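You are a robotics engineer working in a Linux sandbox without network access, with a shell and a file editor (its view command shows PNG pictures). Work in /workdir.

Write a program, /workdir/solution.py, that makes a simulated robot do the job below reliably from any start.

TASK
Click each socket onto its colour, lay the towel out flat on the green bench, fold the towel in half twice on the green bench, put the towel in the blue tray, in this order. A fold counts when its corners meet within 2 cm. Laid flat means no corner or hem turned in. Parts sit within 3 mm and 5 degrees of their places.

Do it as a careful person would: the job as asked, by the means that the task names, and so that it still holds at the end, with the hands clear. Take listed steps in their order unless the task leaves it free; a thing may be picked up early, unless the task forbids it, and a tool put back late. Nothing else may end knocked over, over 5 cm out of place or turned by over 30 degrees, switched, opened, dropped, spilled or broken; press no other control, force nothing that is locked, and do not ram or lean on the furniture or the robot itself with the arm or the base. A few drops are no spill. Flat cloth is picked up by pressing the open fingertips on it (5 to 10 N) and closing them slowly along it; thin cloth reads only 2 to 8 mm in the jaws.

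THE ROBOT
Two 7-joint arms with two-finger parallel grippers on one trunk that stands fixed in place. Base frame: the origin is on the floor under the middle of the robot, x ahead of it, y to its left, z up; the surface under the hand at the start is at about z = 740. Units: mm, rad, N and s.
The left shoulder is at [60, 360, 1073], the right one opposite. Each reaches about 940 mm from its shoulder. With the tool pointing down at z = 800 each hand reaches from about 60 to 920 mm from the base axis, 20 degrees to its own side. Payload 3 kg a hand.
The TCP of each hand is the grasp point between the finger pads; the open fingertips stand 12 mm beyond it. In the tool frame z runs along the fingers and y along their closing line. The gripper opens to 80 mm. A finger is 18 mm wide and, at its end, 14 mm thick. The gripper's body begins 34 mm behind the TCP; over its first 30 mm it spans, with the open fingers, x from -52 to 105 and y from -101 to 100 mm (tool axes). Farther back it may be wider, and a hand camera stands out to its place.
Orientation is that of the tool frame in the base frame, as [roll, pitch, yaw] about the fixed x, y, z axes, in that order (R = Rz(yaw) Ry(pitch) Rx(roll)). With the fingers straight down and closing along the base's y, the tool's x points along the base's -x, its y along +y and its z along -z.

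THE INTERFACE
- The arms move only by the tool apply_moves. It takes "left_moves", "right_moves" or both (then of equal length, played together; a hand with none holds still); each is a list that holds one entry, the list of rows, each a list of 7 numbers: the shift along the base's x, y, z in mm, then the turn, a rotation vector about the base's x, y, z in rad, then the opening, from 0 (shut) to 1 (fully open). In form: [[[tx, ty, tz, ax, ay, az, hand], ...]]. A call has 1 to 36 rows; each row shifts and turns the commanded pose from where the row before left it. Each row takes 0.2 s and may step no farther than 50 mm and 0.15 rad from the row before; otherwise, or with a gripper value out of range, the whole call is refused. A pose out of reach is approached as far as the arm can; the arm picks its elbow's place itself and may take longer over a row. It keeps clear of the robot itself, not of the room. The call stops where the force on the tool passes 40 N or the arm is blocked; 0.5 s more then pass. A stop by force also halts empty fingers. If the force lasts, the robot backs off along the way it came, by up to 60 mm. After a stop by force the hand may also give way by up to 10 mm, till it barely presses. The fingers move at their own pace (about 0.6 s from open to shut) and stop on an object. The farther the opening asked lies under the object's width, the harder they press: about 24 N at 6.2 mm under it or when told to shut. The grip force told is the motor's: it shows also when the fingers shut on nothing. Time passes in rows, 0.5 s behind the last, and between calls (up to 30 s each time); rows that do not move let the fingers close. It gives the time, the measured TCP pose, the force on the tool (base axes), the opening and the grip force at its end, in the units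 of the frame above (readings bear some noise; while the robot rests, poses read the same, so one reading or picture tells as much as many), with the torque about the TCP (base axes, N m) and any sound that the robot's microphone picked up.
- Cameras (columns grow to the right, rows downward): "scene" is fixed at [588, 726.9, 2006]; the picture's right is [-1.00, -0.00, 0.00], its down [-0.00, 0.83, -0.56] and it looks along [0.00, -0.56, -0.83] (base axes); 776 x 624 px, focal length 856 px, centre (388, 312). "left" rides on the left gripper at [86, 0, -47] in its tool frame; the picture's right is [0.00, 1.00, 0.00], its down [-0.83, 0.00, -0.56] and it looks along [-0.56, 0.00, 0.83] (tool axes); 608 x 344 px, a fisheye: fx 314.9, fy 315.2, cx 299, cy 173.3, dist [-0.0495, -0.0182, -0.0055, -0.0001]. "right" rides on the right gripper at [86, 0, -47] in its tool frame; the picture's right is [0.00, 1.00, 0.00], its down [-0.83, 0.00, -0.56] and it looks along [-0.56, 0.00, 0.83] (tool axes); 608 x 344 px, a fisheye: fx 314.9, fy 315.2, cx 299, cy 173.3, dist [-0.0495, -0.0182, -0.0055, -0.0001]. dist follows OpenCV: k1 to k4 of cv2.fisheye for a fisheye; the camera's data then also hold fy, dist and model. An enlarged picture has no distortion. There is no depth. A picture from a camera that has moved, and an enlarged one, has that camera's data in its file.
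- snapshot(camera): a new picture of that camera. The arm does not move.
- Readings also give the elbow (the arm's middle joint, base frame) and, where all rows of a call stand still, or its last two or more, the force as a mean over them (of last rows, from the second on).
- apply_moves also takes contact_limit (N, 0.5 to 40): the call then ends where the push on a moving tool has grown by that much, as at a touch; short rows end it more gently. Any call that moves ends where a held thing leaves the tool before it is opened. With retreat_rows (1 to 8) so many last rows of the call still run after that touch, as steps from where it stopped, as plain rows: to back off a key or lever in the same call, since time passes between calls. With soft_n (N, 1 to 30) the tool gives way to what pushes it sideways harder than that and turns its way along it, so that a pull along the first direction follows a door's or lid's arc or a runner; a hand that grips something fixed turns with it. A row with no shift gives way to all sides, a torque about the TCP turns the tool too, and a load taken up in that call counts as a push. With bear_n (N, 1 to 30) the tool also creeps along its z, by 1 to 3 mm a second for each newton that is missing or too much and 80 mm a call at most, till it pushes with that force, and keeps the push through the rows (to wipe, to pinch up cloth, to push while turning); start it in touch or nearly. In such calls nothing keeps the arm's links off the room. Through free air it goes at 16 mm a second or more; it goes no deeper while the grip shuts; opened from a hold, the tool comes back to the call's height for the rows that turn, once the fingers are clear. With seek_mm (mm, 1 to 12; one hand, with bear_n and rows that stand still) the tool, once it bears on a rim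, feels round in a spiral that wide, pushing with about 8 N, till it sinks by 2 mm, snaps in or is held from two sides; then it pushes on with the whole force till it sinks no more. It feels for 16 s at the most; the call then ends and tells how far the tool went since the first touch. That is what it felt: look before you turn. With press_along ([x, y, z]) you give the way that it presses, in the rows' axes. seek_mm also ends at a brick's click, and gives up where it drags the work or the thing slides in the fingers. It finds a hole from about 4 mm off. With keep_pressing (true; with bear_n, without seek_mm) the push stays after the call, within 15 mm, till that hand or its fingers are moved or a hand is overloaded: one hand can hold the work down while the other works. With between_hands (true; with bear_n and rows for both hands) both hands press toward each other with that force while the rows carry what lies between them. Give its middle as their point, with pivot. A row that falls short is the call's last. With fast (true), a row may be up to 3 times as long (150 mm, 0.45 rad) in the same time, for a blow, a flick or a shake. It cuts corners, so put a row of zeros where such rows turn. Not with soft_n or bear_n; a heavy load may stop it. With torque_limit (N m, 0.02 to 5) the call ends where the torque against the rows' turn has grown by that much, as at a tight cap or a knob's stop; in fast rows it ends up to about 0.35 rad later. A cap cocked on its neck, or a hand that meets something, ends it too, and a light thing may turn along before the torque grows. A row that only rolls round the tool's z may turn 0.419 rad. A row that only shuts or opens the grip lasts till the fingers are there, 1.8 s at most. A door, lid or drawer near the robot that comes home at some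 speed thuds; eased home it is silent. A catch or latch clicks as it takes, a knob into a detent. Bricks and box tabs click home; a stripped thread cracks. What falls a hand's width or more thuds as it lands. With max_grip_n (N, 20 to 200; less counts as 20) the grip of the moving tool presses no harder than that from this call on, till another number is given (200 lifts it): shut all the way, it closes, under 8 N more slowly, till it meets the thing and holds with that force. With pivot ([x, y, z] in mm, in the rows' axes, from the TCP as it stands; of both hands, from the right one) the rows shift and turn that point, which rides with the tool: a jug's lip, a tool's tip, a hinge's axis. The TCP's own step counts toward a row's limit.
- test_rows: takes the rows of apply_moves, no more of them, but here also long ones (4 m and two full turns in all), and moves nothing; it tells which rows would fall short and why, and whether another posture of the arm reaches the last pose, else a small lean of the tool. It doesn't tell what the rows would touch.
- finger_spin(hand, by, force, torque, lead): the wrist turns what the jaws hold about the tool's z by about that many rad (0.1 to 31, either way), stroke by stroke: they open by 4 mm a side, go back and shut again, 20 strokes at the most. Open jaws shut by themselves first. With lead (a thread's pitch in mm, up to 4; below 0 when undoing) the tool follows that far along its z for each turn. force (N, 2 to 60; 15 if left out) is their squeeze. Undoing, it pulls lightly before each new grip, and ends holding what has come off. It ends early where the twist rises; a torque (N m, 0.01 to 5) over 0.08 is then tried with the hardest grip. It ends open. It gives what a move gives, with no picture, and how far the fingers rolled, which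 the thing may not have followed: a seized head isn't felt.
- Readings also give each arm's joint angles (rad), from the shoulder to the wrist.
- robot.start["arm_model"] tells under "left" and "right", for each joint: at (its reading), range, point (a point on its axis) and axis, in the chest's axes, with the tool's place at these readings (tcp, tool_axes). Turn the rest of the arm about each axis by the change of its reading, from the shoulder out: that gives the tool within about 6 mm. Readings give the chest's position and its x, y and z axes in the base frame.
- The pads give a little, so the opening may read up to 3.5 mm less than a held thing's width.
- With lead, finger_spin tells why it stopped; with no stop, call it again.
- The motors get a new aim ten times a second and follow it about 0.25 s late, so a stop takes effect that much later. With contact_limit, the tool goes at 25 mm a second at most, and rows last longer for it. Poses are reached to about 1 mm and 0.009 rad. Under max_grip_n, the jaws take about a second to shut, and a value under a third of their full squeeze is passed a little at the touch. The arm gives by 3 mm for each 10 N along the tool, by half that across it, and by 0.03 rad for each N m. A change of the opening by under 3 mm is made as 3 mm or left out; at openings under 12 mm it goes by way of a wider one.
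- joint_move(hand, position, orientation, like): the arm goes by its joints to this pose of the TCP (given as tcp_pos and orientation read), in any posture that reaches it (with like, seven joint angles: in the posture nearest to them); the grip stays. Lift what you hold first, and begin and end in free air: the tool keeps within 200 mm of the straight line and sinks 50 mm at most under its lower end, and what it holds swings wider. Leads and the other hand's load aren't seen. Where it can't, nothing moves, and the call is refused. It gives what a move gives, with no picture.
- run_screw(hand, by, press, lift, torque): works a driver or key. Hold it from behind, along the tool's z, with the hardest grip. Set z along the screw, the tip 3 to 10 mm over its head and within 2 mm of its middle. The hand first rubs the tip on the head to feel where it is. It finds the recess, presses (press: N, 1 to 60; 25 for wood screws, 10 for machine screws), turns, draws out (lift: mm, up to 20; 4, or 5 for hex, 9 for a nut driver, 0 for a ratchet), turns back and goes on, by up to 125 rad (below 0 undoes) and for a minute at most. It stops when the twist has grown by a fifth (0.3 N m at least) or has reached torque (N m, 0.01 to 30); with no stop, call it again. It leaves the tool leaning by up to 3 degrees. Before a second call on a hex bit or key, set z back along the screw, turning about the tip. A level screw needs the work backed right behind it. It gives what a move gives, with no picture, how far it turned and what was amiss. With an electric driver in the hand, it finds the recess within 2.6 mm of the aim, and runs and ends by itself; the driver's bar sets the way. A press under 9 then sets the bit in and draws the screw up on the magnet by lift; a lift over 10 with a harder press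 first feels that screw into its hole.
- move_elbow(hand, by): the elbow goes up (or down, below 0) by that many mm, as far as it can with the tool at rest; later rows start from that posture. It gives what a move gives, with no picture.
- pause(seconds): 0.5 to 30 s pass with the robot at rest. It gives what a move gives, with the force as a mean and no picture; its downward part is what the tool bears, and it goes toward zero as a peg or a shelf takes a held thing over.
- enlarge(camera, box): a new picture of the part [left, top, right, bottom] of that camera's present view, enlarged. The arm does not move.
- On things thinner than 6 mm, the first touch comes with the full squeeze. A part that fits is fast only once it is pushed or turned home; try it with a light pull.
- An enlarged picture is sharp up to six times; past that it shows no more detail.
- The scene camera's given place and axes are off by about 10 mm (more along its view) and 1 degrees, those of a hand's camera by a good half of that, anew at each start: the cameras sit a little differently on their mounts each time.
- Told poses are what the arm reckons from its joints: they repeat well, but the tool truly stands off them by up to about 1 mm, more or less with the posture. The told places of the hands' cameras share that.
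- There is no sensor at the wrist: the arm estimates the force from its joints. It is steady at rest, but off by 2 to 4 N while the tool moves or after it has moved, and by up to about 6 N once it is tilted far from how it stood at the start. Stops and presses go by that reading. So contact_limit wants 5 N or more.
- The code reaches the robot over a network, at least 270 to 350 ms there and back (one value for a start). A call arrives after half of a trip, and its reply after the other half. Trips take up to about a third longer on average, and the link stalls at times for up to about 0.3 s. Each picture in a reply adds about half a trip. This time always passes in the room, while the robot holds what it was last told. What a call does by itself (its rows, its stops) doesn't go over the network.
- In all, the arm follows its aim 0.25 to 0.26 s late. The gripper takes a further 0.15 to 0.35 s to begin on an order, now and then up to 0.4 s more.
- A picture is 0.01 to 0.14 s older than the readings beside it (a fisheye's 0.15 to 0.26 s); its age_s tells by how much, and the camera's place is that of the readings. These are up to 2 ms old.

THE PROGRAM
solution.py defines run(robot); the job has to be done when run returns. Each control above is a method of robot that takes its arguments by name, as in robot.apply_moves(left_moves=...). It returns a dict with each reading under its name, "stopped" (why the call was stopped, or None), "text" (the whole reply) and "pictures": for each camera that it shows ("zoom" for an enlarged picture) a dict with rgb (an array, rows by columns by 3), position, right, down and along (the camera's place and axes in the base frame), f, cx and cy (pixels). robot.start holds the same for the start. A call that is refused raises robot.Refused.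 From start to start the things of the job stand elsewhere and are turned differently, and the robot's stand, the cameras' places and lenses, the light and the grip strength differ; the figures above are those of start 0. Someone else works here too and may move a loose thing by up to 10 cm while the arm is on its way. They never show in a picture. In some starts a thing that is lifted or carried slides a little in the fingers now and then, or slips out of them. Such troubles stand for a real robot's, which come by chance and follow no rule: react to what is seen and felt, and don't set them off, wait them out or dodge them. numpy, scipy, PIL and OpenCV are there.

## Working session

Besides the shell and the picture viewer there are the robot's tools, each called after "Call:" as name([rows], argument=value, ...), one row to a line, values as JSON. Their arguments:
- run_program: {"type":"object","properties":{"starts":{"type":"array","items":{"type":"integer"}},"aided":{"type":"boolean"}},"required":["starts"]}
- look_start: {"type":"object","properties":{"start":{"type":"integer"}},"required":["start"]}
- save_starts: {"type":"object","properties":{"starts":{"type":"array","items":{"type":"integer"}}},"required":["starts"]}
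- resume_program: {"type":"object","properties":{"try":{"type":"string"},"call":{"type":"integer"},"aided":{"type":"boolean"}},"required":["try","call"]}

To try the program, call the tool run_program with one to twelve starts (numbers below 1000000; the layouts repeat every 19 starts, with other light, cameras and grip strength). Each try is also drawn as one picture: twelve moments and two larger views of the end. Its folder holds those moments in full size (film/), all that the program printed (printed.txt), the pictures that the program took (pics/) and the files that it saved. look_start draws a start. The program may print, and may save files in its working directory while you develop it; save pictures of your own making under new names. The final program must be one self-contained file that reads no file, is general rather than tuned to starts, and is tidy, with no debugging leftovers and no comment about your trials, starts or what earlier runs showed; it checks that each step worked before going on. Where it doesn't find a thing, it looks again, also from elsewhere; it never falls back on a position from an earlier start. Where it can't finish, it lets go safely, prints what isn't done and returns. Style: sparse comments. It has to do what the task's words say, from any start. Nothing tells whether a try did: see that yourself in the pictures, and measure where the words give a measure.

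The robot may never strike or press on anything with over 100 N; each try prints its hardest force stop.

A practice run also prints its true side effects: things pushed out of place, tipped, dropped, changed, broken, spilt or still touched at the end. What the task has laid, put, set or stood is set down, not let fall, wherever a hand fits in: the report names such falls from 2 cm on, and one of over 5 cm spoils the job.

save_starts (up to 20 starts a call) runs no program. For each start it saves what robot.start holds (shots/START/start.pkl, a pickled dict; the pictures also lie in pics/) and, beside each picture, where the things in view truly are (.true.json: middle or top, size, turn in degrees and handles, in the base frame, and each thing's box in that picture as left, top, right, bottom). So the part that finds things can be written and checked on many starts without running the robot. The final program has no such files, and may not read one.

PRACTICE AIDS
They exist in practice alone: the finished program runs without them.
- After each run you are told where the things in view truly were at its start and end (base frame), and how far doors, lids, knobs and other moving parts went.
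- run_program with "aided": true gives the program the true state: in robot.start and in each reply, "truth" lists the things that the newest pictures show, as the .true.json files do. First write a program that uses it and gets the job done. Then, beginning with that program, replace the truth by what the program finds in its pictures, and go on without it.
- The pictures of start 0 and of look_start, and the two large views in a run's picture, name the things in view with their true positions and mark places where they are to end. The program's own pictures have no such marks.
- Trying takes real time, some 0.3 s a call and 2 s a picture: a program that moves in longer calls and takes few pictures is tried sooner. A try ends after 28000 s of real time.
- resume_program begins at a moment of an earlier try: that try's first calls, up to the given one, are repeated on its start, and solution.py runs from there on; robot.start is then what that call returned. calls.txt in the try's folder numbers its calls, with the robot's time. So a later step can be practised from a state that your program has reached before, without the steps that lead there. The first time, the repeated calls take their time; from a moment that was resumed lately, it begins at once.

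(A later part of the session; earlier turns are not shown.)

View /workdir/dev/m0.png

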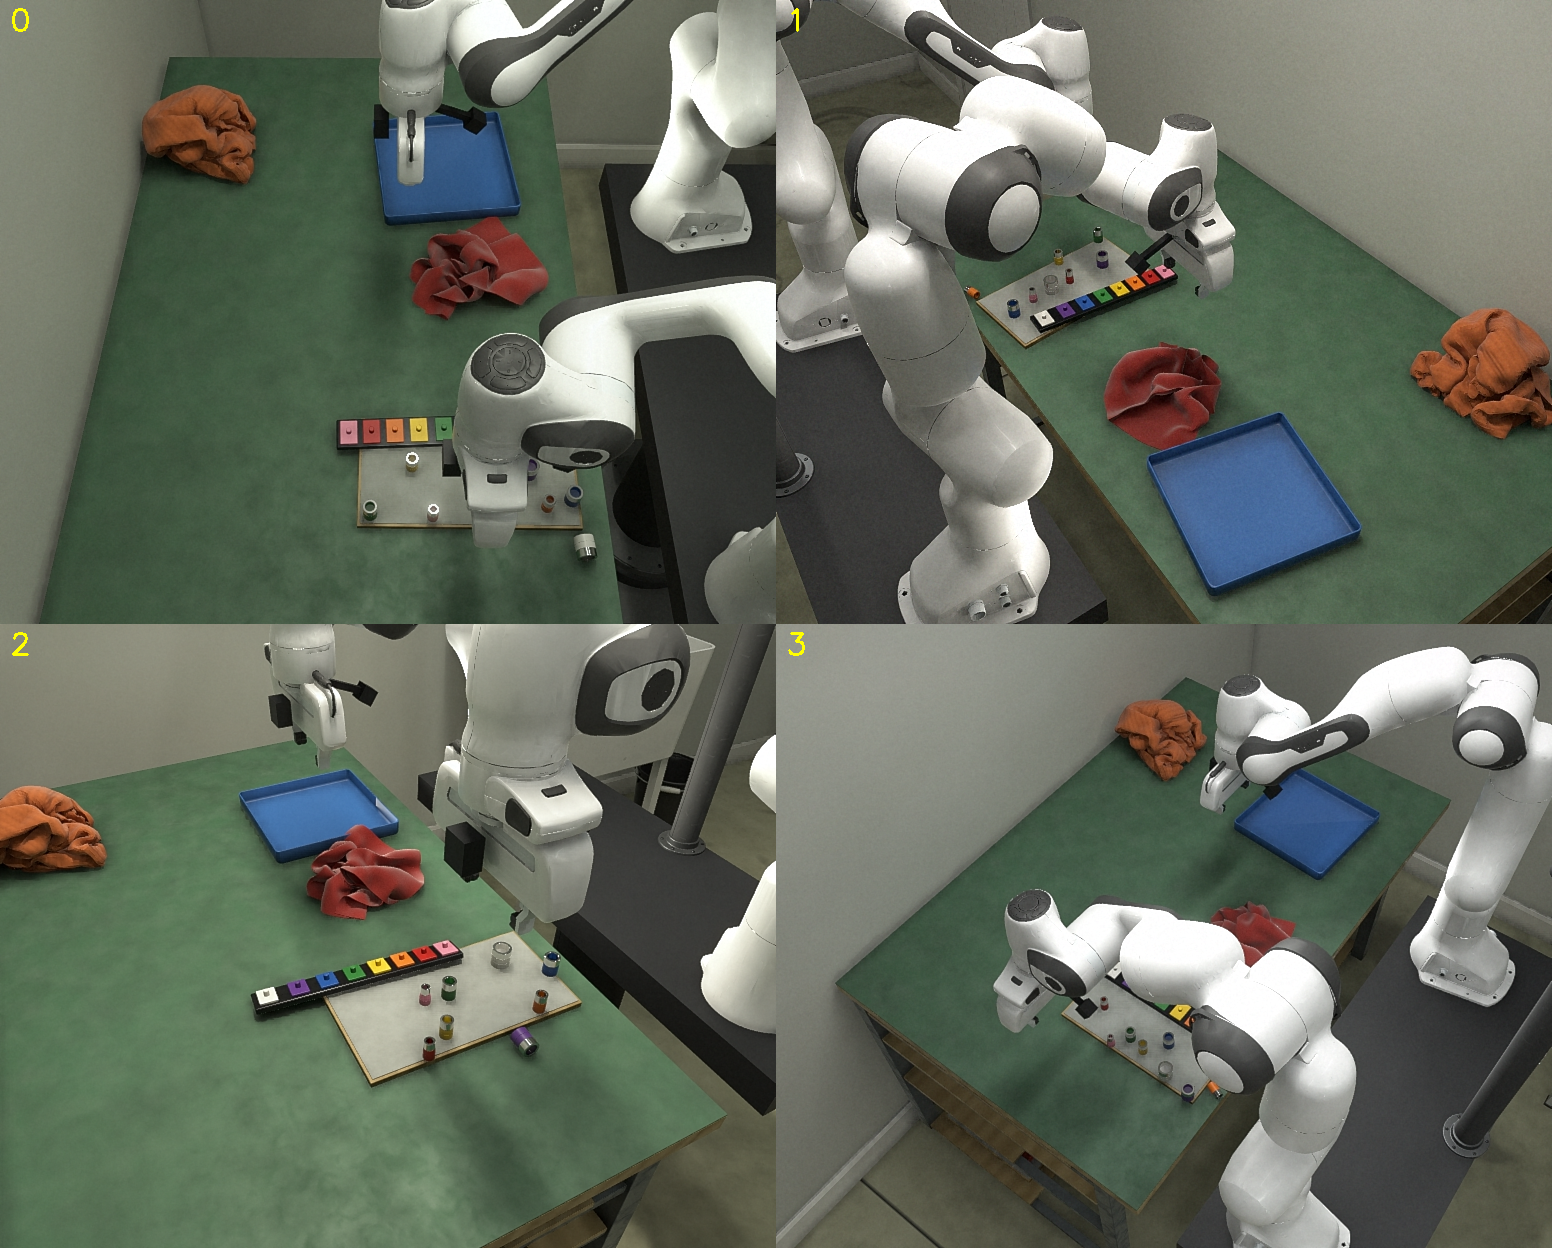

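View /workdir/dev/m1.png

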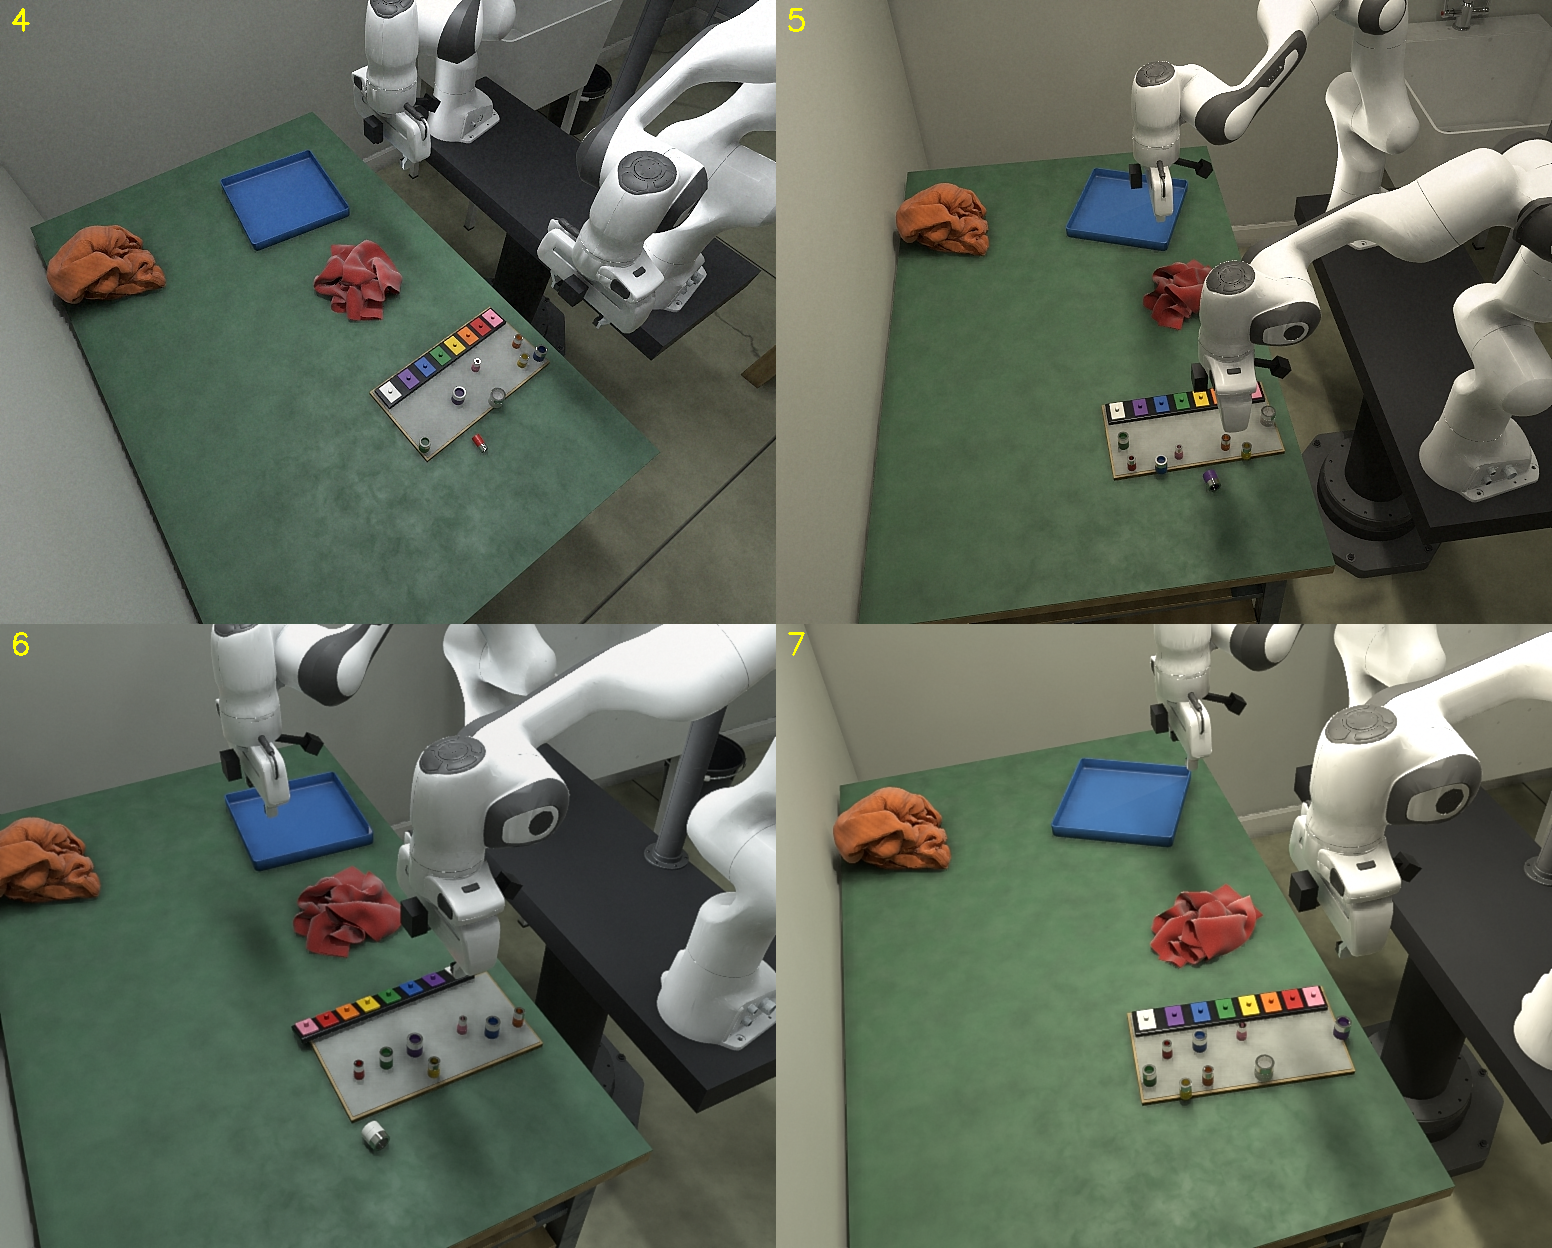

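View /workdir/dev/m2.png

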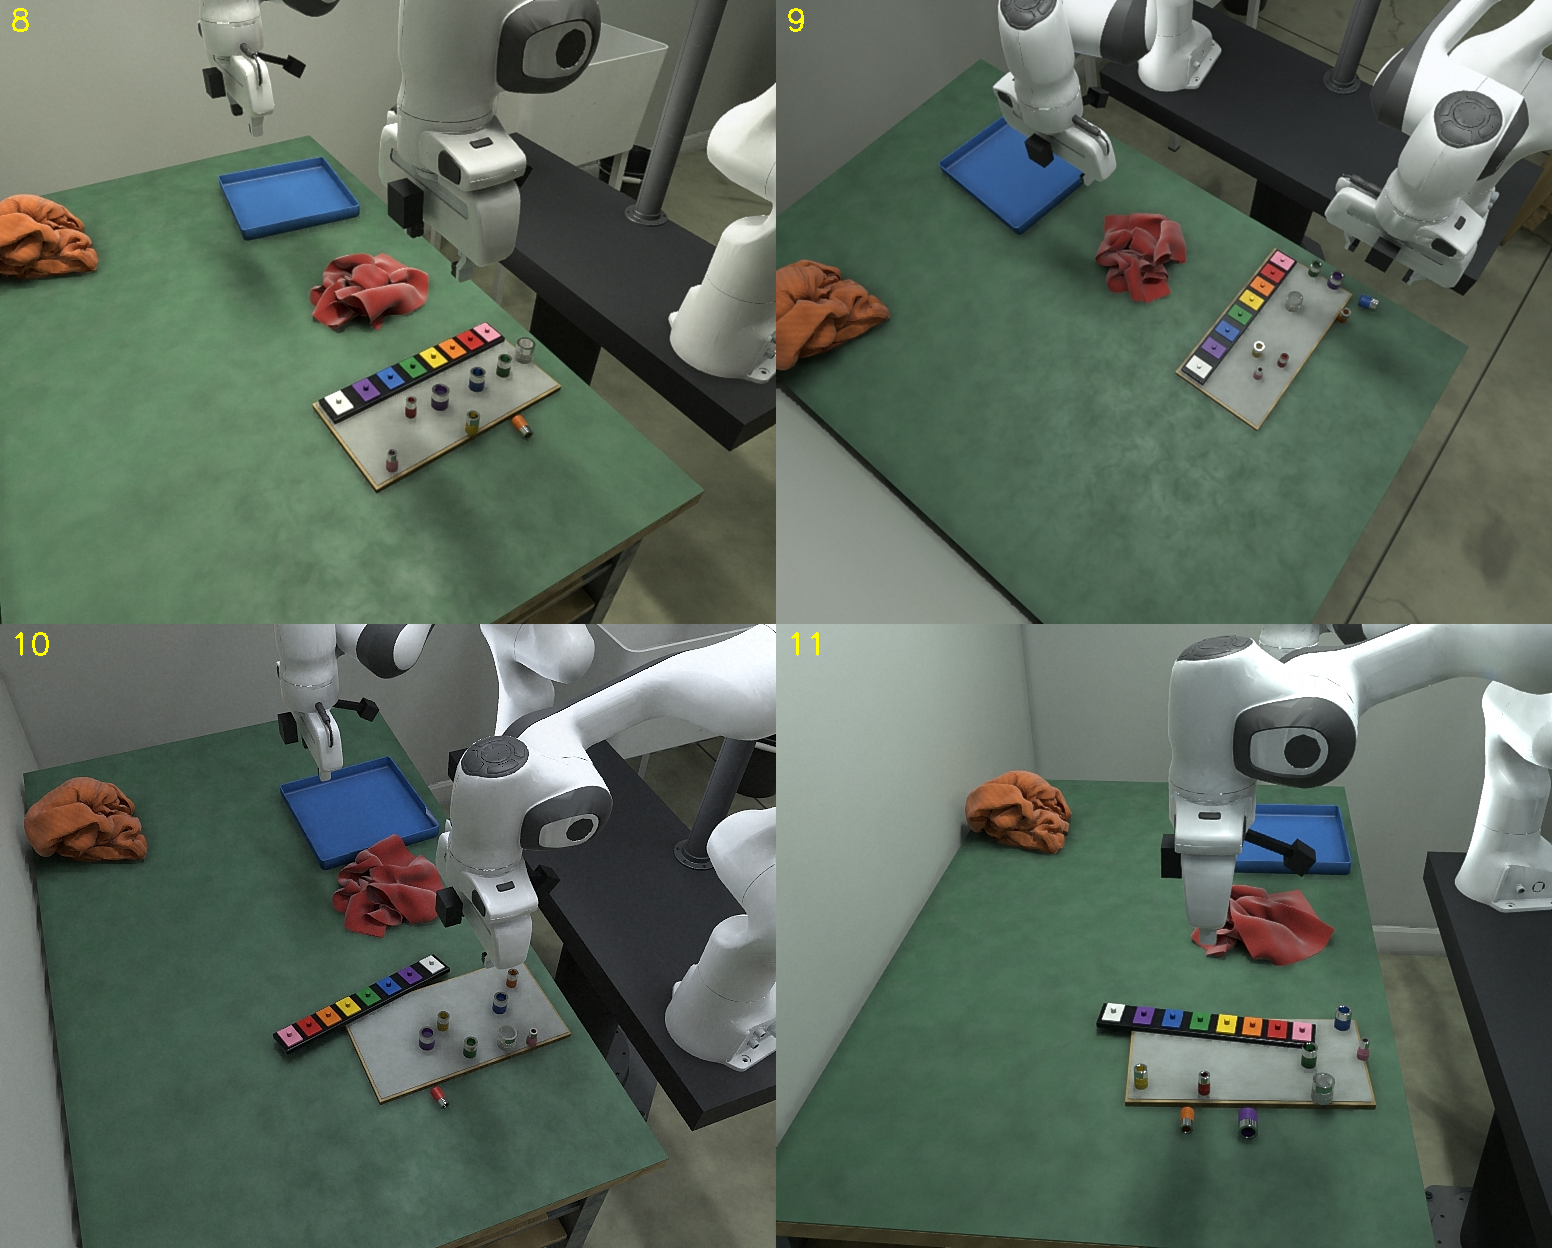

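View /workdir/dev/m3.png

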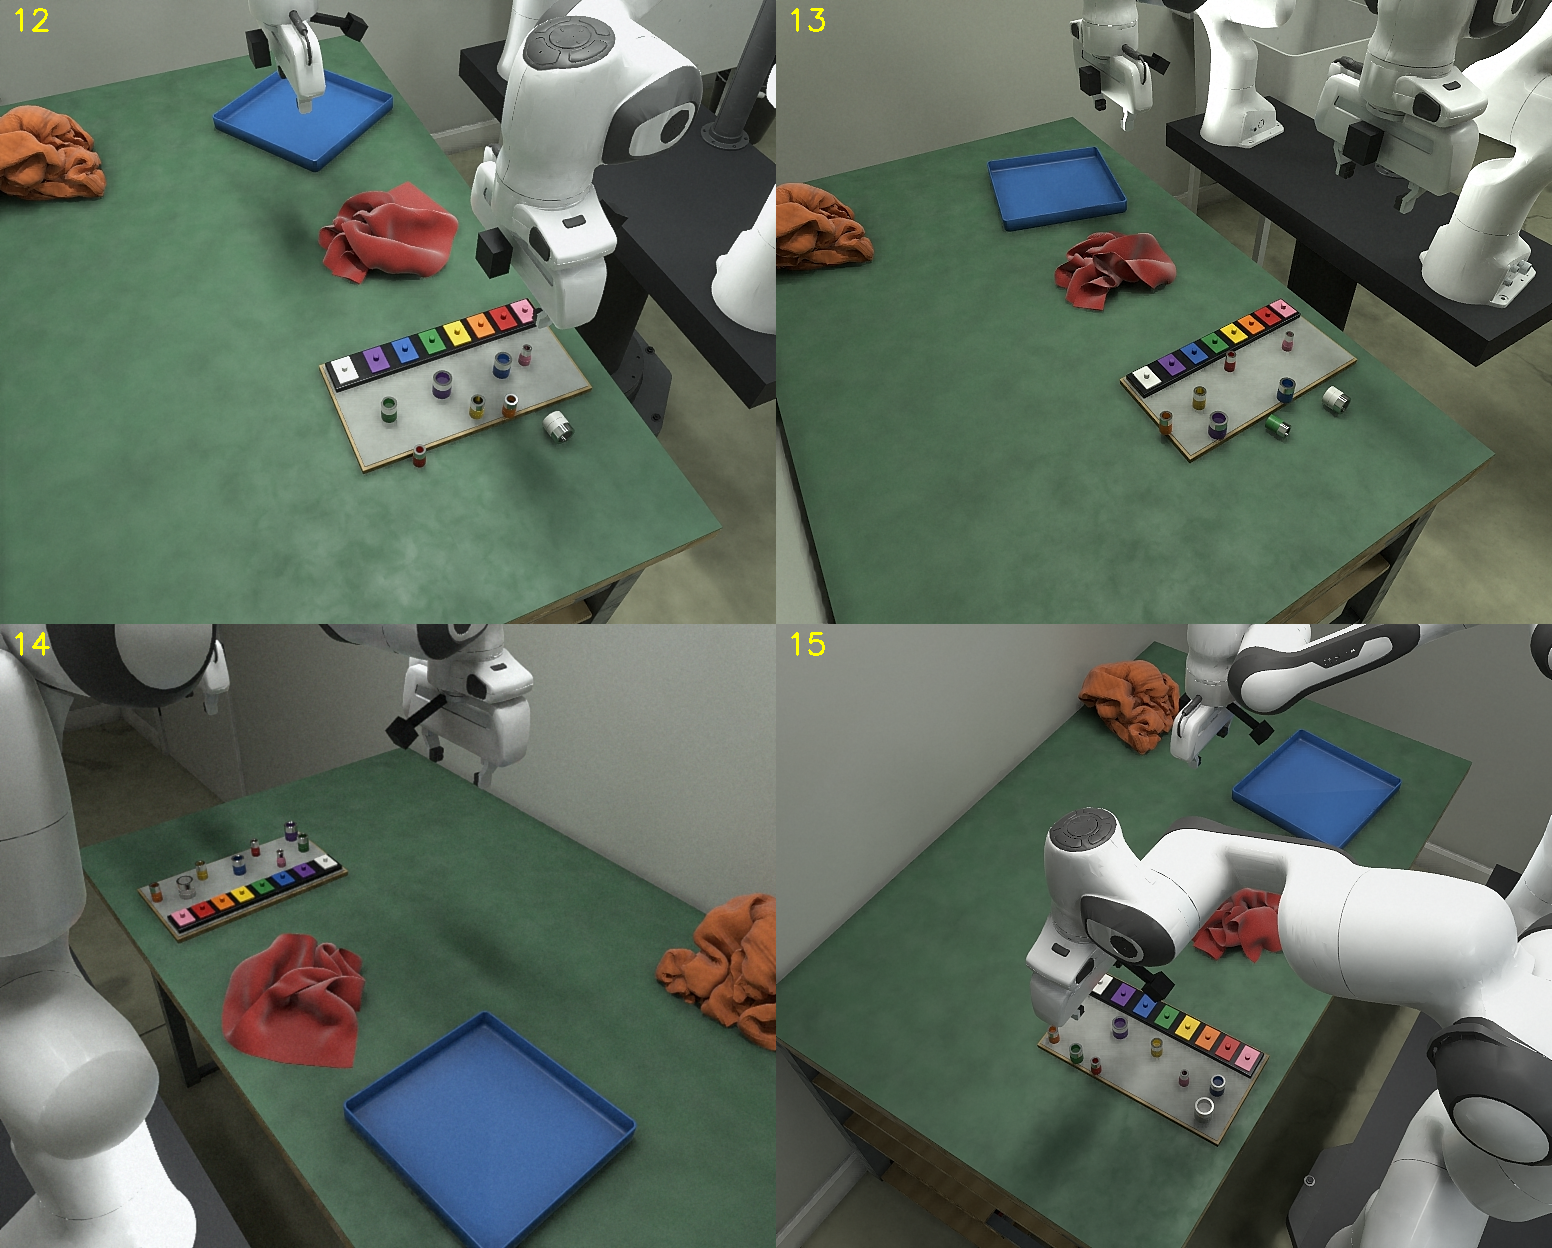

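View /workdir/dev/m4.png

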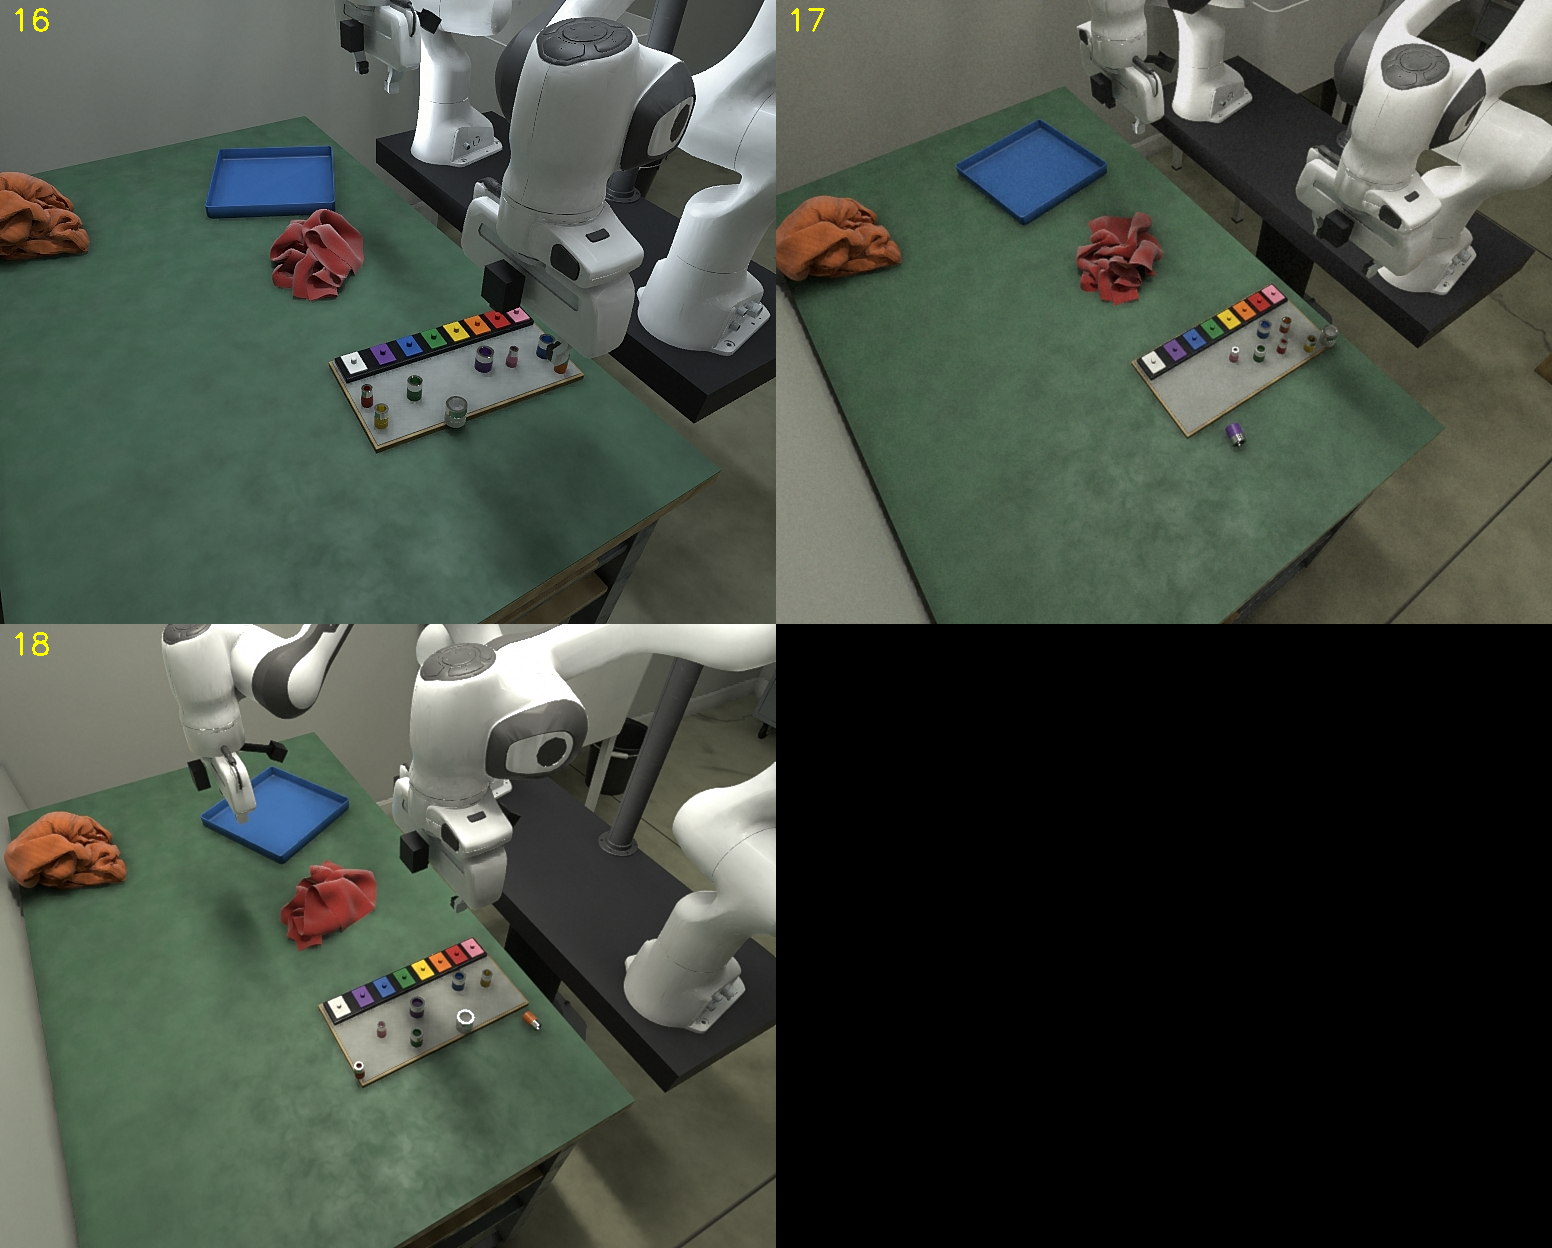

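```bash
cd /workdir; cat > dev/base.py <<'EOF'
import time, json, pickle
import numpy as np, cv2
from scipy.spatial.transform import Rotation as Rot
DOWN = np.diag([-1., 1., -1.])
def rz(a): return Rot.from_rotvec([0,0,a]).as_matrix()
def ry(a): return Rot.from_rotvec([0,a,0]).as_matrix()
def rx(a): return Rot.from_rotvec([a,0,0]).as_matrix()
class B:
    def __init__(s, robot):
        s.r = robot; s.last = robot.start; s.open = {h: min(1,robot.start[h+'_gripper_width']/80) for h in ('left','right')}
    def pose(s, h):
        return np.array(s.last[h+'_tcp_pos'], float), Rot.from_euler('xyz', s.last[h+'_orientation']).as_matrix()
    def rows(s, h, p, R, g, n):
        p0, R0 = s.pose(h)
        d = np.zeros(3) if p is None else np.array(p, float)-p0
        w = np.zeros(3) if R is None else Rot.from_matrix(R@R0.T).as_rotvec()
        return [[*map(float,d/n), *map(float,w/n), float(g)] for _ in range(n)]
    def need(s, h, p, R, step):
        p0, R0 = s.pose(h)
        d = 0 if p is None else np.linalg.norm(np.array(p)-p0)
        w = 0 if R is None else np.linalg.norm(Rot.from_matrix(R@R0.T).as_rotvec())
        return int(max(1, np.ceil(d/step), np.ceil(w/0.14)))
    def go(s, left=None, right=None, step=40, **kw):
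        t = {h: v for h, v in (('left', left), ('right', right)) if v is not None}
        n = min(36,max(s.need(h, v[0], v[1], step) for h, v in t.items()))
        a = {}
        for h, v in t.items():
            if len(v) > 2 and v[2] is not None: s.open[h] = v[2]
            a[h+'_moves'] = [s.rows(h, v[0], v[1], s.open[h], n)]
        t0=time.time()
        s.last = s.r.apply_moves(**a, **kw)
        l=s.last
        print('go n=%d real %.1f clock %.1f'%(n,time.time()-t0,l['clock']), {h:(l[h+'_tcp_pos'],l[h+'_orientation'],l[h+'_wrist_force'],l[h+'_gripper_width'],l[h+'_grip_force']) for h in t}, l['stopped'], list(l.get('pictures',{})))
        return l
    def save(s, pic, name):
        cv2.imwrite(name+'.png', pic['rgb'][:,:,::-1])
        pickle.dump(pic, open(name+'.pkl','wb'))
    def zoom(s, cam, box, name):
        t0=time.time()
        r = s.r.enlarge(camera=cam, box=[int(b) for b in box]); s.save(r['pictures']['zoom'], name)
        print('zoom', name, 'real %.1f'%(time.time()-t0), {k:(v if k!='rgb' else v.shape) for k,v in r['pictures']['zoom'].items()})
        return r['pictures']['zoom']
    def snap(s, cam, name):
        t0=time.time()
        r = s.r.snapshot(camera=cam); s.save(r['pictures'][cam], name)
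        print('snap real %.1f'%(time.time()-t0))
        return r['pictures'][cam]
def project(pic, P):
    P = np.atleast_2d(P) - pic['position']
    x, y, z = P@pic['right'], P@pic['down'], P@pic['along']
    if pic.get('model') == 'fisheye':
        r = np.hypot(x, y)+1e-9; th = np.arctan2(r, z); k = pic['dist']
        d = th*(1+k[0]*th**2+k[1]*th**4+k[2]*th**6+k[3]*th**8)
        return np.c_[pic['cx']+pic['f']*d*x/r, pic['cy']+pic['fy']*d*y/r]
    return np.c_[pic['cx']+pic['f']*x/z, pic['cy']+pic['f']*y/z]
def boxat(pic, P, w, h=None):
    u, v = project(pic, P)[0]; h = h or w
    return [u-w/2, v-h/2, u+w/2, v+h/2]
EOF
cat dev/base.py > solution.py; cat >> solution.py <<'EOF'
def run(robot):
    b = B(robot)
    print(robot.start.keys()); print(str(robot.start.get('truth'))[:300])
    r = b.go(left=([480,110,880], DOWN))
    print(r['text'])
    p = b.snap('left','a0')
    b.zoom('left', boxat(p,[520,110,770],100), 'a1')
    b.zoom('left', boxat(p,[554,168,770],100), 'a2')
    b.zoom('left', [0,0,608,344], 'a3')
    b.zoom('left', [150,220,450,344], 'a3b')
    r = b.go(left=([299,295,860], rz(0)@DOWN))
    p = b.snap('left','a4')
    b.zoom('left', boxat(p,[299,295,754],100), 'a5')
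    r = b.go(left=([400,295,860], rz(1.57)@DOWN))
    r = b.go(left=([299,295,860], rz(1.57)@DOWN))
    p = b.snap('left','a6')
    b.zoom('left', boxat(p,[299,295,754],100), 'a7')
    r = b.go(right=([445,-216,950], DOWN))
    p = b.snap('right','a8')
    b.zoom('right', boxat(p,[445,-216,760],300), 'a9')
    p = b.snap('scene','a10')
    b.zoom('scene', boxat(p,[445,-216,1000],200), 'a11')
    t0=time.time(); r=robot.pause(seconds=10); print('pause',time.time()-t0, r['text'])
EOF
```

```text
(no output)
```

Call:
run_program(starts=[0], aided=true)

```text
start 0: the program crashed; ended at 18 s after 16 calls; force stops 0; side effects: none; picture: runs/002_start0/film.png
truly, at the start (base frame, mm): socket rail middle [511.0, 109.0, 763.0], turned 93.0 degrees; banded socket middle [442.0, 174.0, 768.0], turned 19.0 degrees; banded socket middle [523.0, 249.0, 768.0], turned -172.0 degrees; banded socket middle [349.0, 233.0, 768.0], turned 80.0 degrees; banded socket middle [554.0, 168.0, 768.0], turned 155.0 degrees; banded socket middle [617.0, 246.0, 768.0], turned 58.0 degrees; banded socket middle [310.0, 221.0, 768.0], turned -10.0 degrees; banded socket middle [373.0, 178.0, 768.0], turned -160.0 degrees; banded socket middle [299.0, 295.0, 754.0], turned -175.0 degrees; towel middle [445.0, -216.0, 759.0], its own corners [[482.0, -239.0, 741.0], [529.0, -127.0, 743.0], [366.0, -178.0, 741.0], [393.0, -355.0, 748.0]], 29% lying open; green bench top [670.0, -160.0, 740.0], turned -90.0 degrees; towel tray top [487.0, -468.0, 744.0], turned -84.0 degrees; socket board middle [467.0, 175.0, 746.0], turned -90.0 degrees; blue tray middle [487.0, -468.0, 755.0], turned -84.0 degrees
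truly, at the end (base frame, mm): socket rail middle [511.0, 109.0, 763.0], turned 93.0 degrees; banded socket middle [442.0, 174.0, 768.0], turned 19.0 degrees; banded socket middle [523.0, 249.0, 768.0], turned -172.0 degrees; banded socket middle [349.0, 233.0, 768.0], turned 80.0 degrees; banded socket middle [554.0, 168.0, 768.0], turned 155.0 degrees; banded socket middle [617.0, 246.0, 768.0], turned 58.0 degrees; banded socket middle [310.0, 221.0, 768.0], turned -10.0 degrees; banded socket middle [373.0, 178.0, 768.0], turned -160.0 degrees; banded socket middle [299.0, 295.0, 754.0], turned -175.0 degrees; towel middle [445.0, -216.0, 759.0], its own corners [[482.0, -239.0, 741.0], [529.0, -127.0, 743.0], [366.0, -178.0, 741.0], [393.0, -355.0, 748.0]], 29% lying open; green bench top [670.0, -160.0, 740.0], turned -90.0 degrees; towel tray top [487.0, -468.0, 744.0], turned -84.0 degrees; socket board middle [467.0, 175.0, 746.0], turned -90.0 degrees; blue tray middle [487.0, -468.0, 755.0], turned -84.0 degrees
2e-01, -1.000e-04, -8.270e-01]), 'f': 1637.8, 'cx': -151.4, 'cy': -44.4, 'age_s': 0.209, 'rgb': (608, 608, 3)}
zoom a3 real 1.1 {'position': array([395.3, 111. , 926.5]), 'right': array([1.1e-03, 1.0e+00, 8.0e-04]), 'down': array([ 0.827 , -0.0014,  0.5622]), 'along': array([ 0.5622,  0.    , -0.827 ]), 'f': 141.8, 'cx': 303.8, 'cy': 303.8, 'age_s': 0.219, 'rgb': (608, 608, 3)}
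zoom a3b real 1.2 {'position': array([395.3, 111. , 926.5]), 'right': array([1.2e-03, 1.0e+00, 8.0e-04]), 'down': array([ 0.827 , -0.0014,  0.5622]), 'along': array([ 0.5622,  0.    , -0.827 ]), 'f': 497.1, 'cx': 301.3, 'cy': 93.5, 'age_s': 0.217, 'rgb': (608, 608, 3)}
go n=7 real 2.1 clock 8.2 {'left': ([311.9, 282.1, 861.2], [-3.138, 0.006, -3.14], [-0.8, 0.3, -0.9], 80.0, 0.2)} None []
snap real 1.4
zoom a5 real 1.2 {'position': array([226.4, 282.8, 907.5]), 'right': array([-2.0e-04,  1.0e+00, -4.3e-03]), 'down': array([0.8245, 0.0026, 0.5658]), 'along': array([ 0.5658, -0.0033, -0.8245]), 'f': 1799.3, 'cx': 162.4, 'cy': 609.4, 'age_s': 0.218, 'rgb': (608, 608, 3)}
go n=12 real 2.9 clock 12.3 {'left': ([400.1, 295.2, 860.1], [3.138, 0.0, -1.573], [-1.2, -1.7, -0.6], 80.0, 0.0)} None []
go n=3 real 1.6 clock 14.3 {'left': ([311.4, 293.9, 860.4], [3.142, -0.002, -1.575], [0.6, -0.4, -0.7], 80.0, 0.1)} None []
snap real 2.9
zoom a7 real 1.2 {'position': array([311.6, 209.5, 907.2]), 'right': array([-1.0e+00,  5.2e-03,  7.0e-04]), 'down': array([0.0047, 0.8279, 0.5609]), 'along': array([ 0.0024,  0.5609, -0.828 ]), 'f': 1838.6, 'cx': 161.3, 'cy': 472.0, 'age_s': 0.221, 'rgb': (608, 608, 3)}
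go n=5 real 1.3 clock 17.1 {'right': ([444.9, -216.1, 949.5], [-3.141, 0.002, -3.14], [0.8, -0.5, -0.3], 80.0, 0.0)} None []
snap real 1.3
Traceback (most recent call last):
  File "solution.py", line 78, in run
    b.zoom('right', boxat(p,[445,-216,760],300), 'a9')
    ~~~~~~^^^^^^^^^^^^^^^^^^^^^^^^^^^^^^^^^^^^^^^^^^^^
  File "solution.py", line 40, in zoom
    r = s.r.enlarge(camera=cam, box=[int(b) for b in box]); s.save(r['pictures']['zoom'], name)
Refused: -56 is not a number from 0 to 344
```

```bash
cd /workdir; ls runs/002_start0 runs/002_start0/*/; head -c 3500 runs/002_start0/printed.txt; cat runs/002_start0/calls.txt | cut -c1-200
```

```text
runs/002_start0:
a0.pkl
a0.png
a1.pkl
a1.png
a2.pkl
a2.png
a3.pkl
a3.png
a3b.pkl
a3b.png
a4.pkl
a4.png
a5.pkl
a5.png
a6.pkl
a6.png
a7.pkl
a7.png
a8.pkl
a8.png
calls.txt
film
film.png
pics
printed.txt
solution.py

runs/002_start0/film/:
00_0s.png
01_0s.png
02_8s.png
03_8s.png
04_8s.png
05_8s.png
06_14s.png
07_14s.png
08_14s.png
09_14s.png
10_18s.png
11_18s.png

runs/002_start0/pics/:
000_left.json
000_left.png
000_right.json
000_right.png
000_scene.json
000_scene.png
002_left.json
002_left.png
003_zoom.json
003_zoom.png
004_zoom.json
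004_zoom.png
005_zoom.json
005_zoom.png
006_zoom.json
006_zoom.png
009_left.json
009_left.png
010_zoom.json
010_zoom.png
014_left.json
014_left.png
015_zoom.json
015_zoom.png
017_right.json
017_right.png
dict_keys(['stopped', 'text', 'clock', 'left_tcp_pos', 'left_orientation', 'left_wrist_force', 'left_moment', 'left_gripper_width', 'left_grip_force', 'left_joint angles', 'left_elbow', 'right_tcp_pos', 'right_orientation', 'right_wrist_force', 'right_moment', 'right_gripper_width', 'right_grip_force', 'right_joint angles', 'right_elbow', 'chest position', 'chest axes', 'truth', 'pictures', 'arm_model'])
[{'name': 'socket rail', 'centre': [511.0, 109.0, 763.0], 'size': [50.0, 326.0, 23.0], 'yaw': 93.0, 'tilt': 0, 'foot_top_z': [752.0, 775.0]}, {'name': 'banded socket', 'centre': [442.0, 174.0, 768.0], 'size': [17.0, 17.0, 32.0], 'yaw': 19.0, 'tilt': 0, 'foot_top_z': [752.0, 784.0]}, {'name': 'banded
go n=6 real 1.1 clock 1.9 {'left': ([480.6, 110.2, 879.8], [3.138, -0.002, -3.14], [-0.6, -0.4, 0.3], 80.0, 0.0)} None []
clock: 1.9
left_tcp_pos: [480.6, 110.2, 879.8]
left_orientation: [3.138, -0.002, -3.14]
left_wrist_force: [-0.6, -0.4, 0.3]
left_moment: [0.02, -0.06, 0.04]
left_gripper_width: 80.0
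left_grip_force: 0.0
left_joint angles: [0.239, 0.166, 0.29, 2.433, -0.094, 0.553, 0.606]
left_elbow: [181.0, 305.9, 1372.0]
right_tcp_pos: [562.9, -196.5, 1067.5]
right_orientation: [-3.141, 0.0, -3.14]
right_wrist_force: [0.2, 0.0, 0.1]
right_moment: [-0.11, -0.01, -0.14]
right_gripper_width: 80.0
right_grip_force: 0.0
right_joint angles: [0.22, -0.052, 0.093, 2.14, 0.005, 1.052, 0.309]
right_elbow: [122.0, -338.1, 1393.1]
left joints allow a turn about the tool's z of: [4.887, -1.571]
chest position: [-0.0, 0.2, 1072.9]
chest axes: [[1.0, 0.0, 0.0001], [0.0, 1.0, -0.0002], [-0.0001, 0.0002, 1.0]]
snap real 1.3
zoom a1 real 1.2 {'position': array([395.3, 111. , 926.5]), 'right': array([1.1e-03, 1.0e+00, 8.0e-04]), 'down': array([ 0.827 , -0.0013,  0.5621]), 'along': array([ 0.5621,  0.    , -0.827 ]), 'f': 1853.8, 'cx': 316.3, 'cy': 158.5, 'age_s': 0.221, 'rgb': (608, 608, 3)}
zoom a2 real 1.0 {'position': array([395.3, 111. , 926.5]), 'right': array([1.2e-03, 1.0e+00, 8.0e-04]), 'down': array([ 0.827 , -0.0014,  0.5622]), 'along': array([ 5.622e-01, -1.000e-04, -8.270e-01]), 'f': 1637.8, 'cx': -151.4, 'cy': -44.4, 'age_s': 0.209, 'rgb': (608, 608, 3)}
zoom a3 real 1.1 {'position': array([395.3, 111. , 926.5]), 'right': array([1.1e-03, 1.0e+00, 8.0e-04]), 'down': array([ 0.827 , -0.0014,  0.5622]), 'along': array([ 0.5622,  0.    , -0.827 ]), 'f': 141.8, 'cx': 303.8, 'cy': 303.8, 'age_s': 0.219, 'rgb': (608, 608, 3)}
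zoom a3b real 1.2 {'position': array([395.3, 111. , 926.5]), 'right': array([1.2e-03, 1.0e+00, 8.0e-04]), 'down': array([ 0.827 , -0.0014,  0.5622]), 'along': array([ 0.5622,  0.    , -0.827 ]), 'f': 497.1, 'cx': 301.3, 'cy': 93.5, 'age_s': 0.217, 'rgb': (608, 608, 3)}
go n=7 real 2.1 clock 8.2 {'left': ([311.9, 282.1, 861.2], [-3.138, 0.006, -3.14], [-0.8, 0.3, -0.9], 80.0, 0.2)} None []
snap real 1.4
zoom a5 real 1.2 {'position': array([226.4, 282.8, 907.5]), 'right': array([-2.0e-04,  1.0e+00, -4.3e-03]), 'down': array([0.8245, 0.0026, 0.5658]), 'along': array([ 0.5658, -0.0033, -0.8245]), 'f': 1799.3, 'cx': 162.4, 'cy': 609.4, 'age_s': 0.218, 'rgb': (608, 608, 3)}
go n=12 real 2.9 clock 12.3 {'left': ([400.1, 295.2, 860.1], [3.138, 0.0, -1.573], [-1.2, -1.7, -0.6], 80.0, 0.0)} None []
go n=3 real 1.6 clock 14.3 {'left': ([311.4, 293.9, 860.4], [3.142, -0.002, -1.575], [0.6, -0.4, -0.7], 80.0, 0.1)} None []
snap real 2.9
zoom a7 real 1.2 {'position': array([311.6, 209.5, 907.2]), 'right': array([-1.0e+00,  5.2e-03,  7.0e-04])1 1.9 s apply_moves
2 2.4 s snapshot
3 2.9 s enlarge
4 3.4 s enlarge
5 4.0 s enlarge
6 4.5 s enlarge
7 8.2 s apply_moves
8 8.5 s snapshot
9 8.9 s enlarge
10 12.3 s apply_moves
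11 14.3 s apply_moves
12 14.6 s snapshot
13 15.1 s enlarge
14 17.1 s apply_moves
15 17.5 s snapshot
```

```bash
cd /workdir; cat > dev/mont.py <<'EOF'
import sys, cv2, numpy as np
# mont.py out cols size files...
out, cols, size = sys.argv[1], int(sys.argv[2]), int(sys.argv[3])
ims=[]
for f in sys.argv[4:]:
    im=cv2.imread(f); k=size/max(im.shape[:2]); im=cv2.resize(im,None,fx=k,fy=k,interpolation=cv2.INTER_AREA if k<1 else cv2.INTER_CUBIC)
    cv2.putText(im,f.split('/')[-1][:-4],(3,14),0,0.5,(0,255,255),1); ims.append(im)
H=max(i.shape[0] for i in ims); W=max(i.shape[1] for i in ims)
rows=-(-len(ims)//cols); M=np.zeros((rows*H,cols*W,3),np.uint8)
for i,im in enumerate(ims): M[i//cols*H:i//cols*H+im.shape[0], i%cols*W:i%cols*W+im.shape[1]]=im
cv2.imwrite(out,M)
EOF
cd runs/002_start0; python3 ../../dev/mont.py ../../dev/v.png 3 608 a1.png a2.png a3.png a3b.png a5.png a7.png
```

```text
(no output)
```

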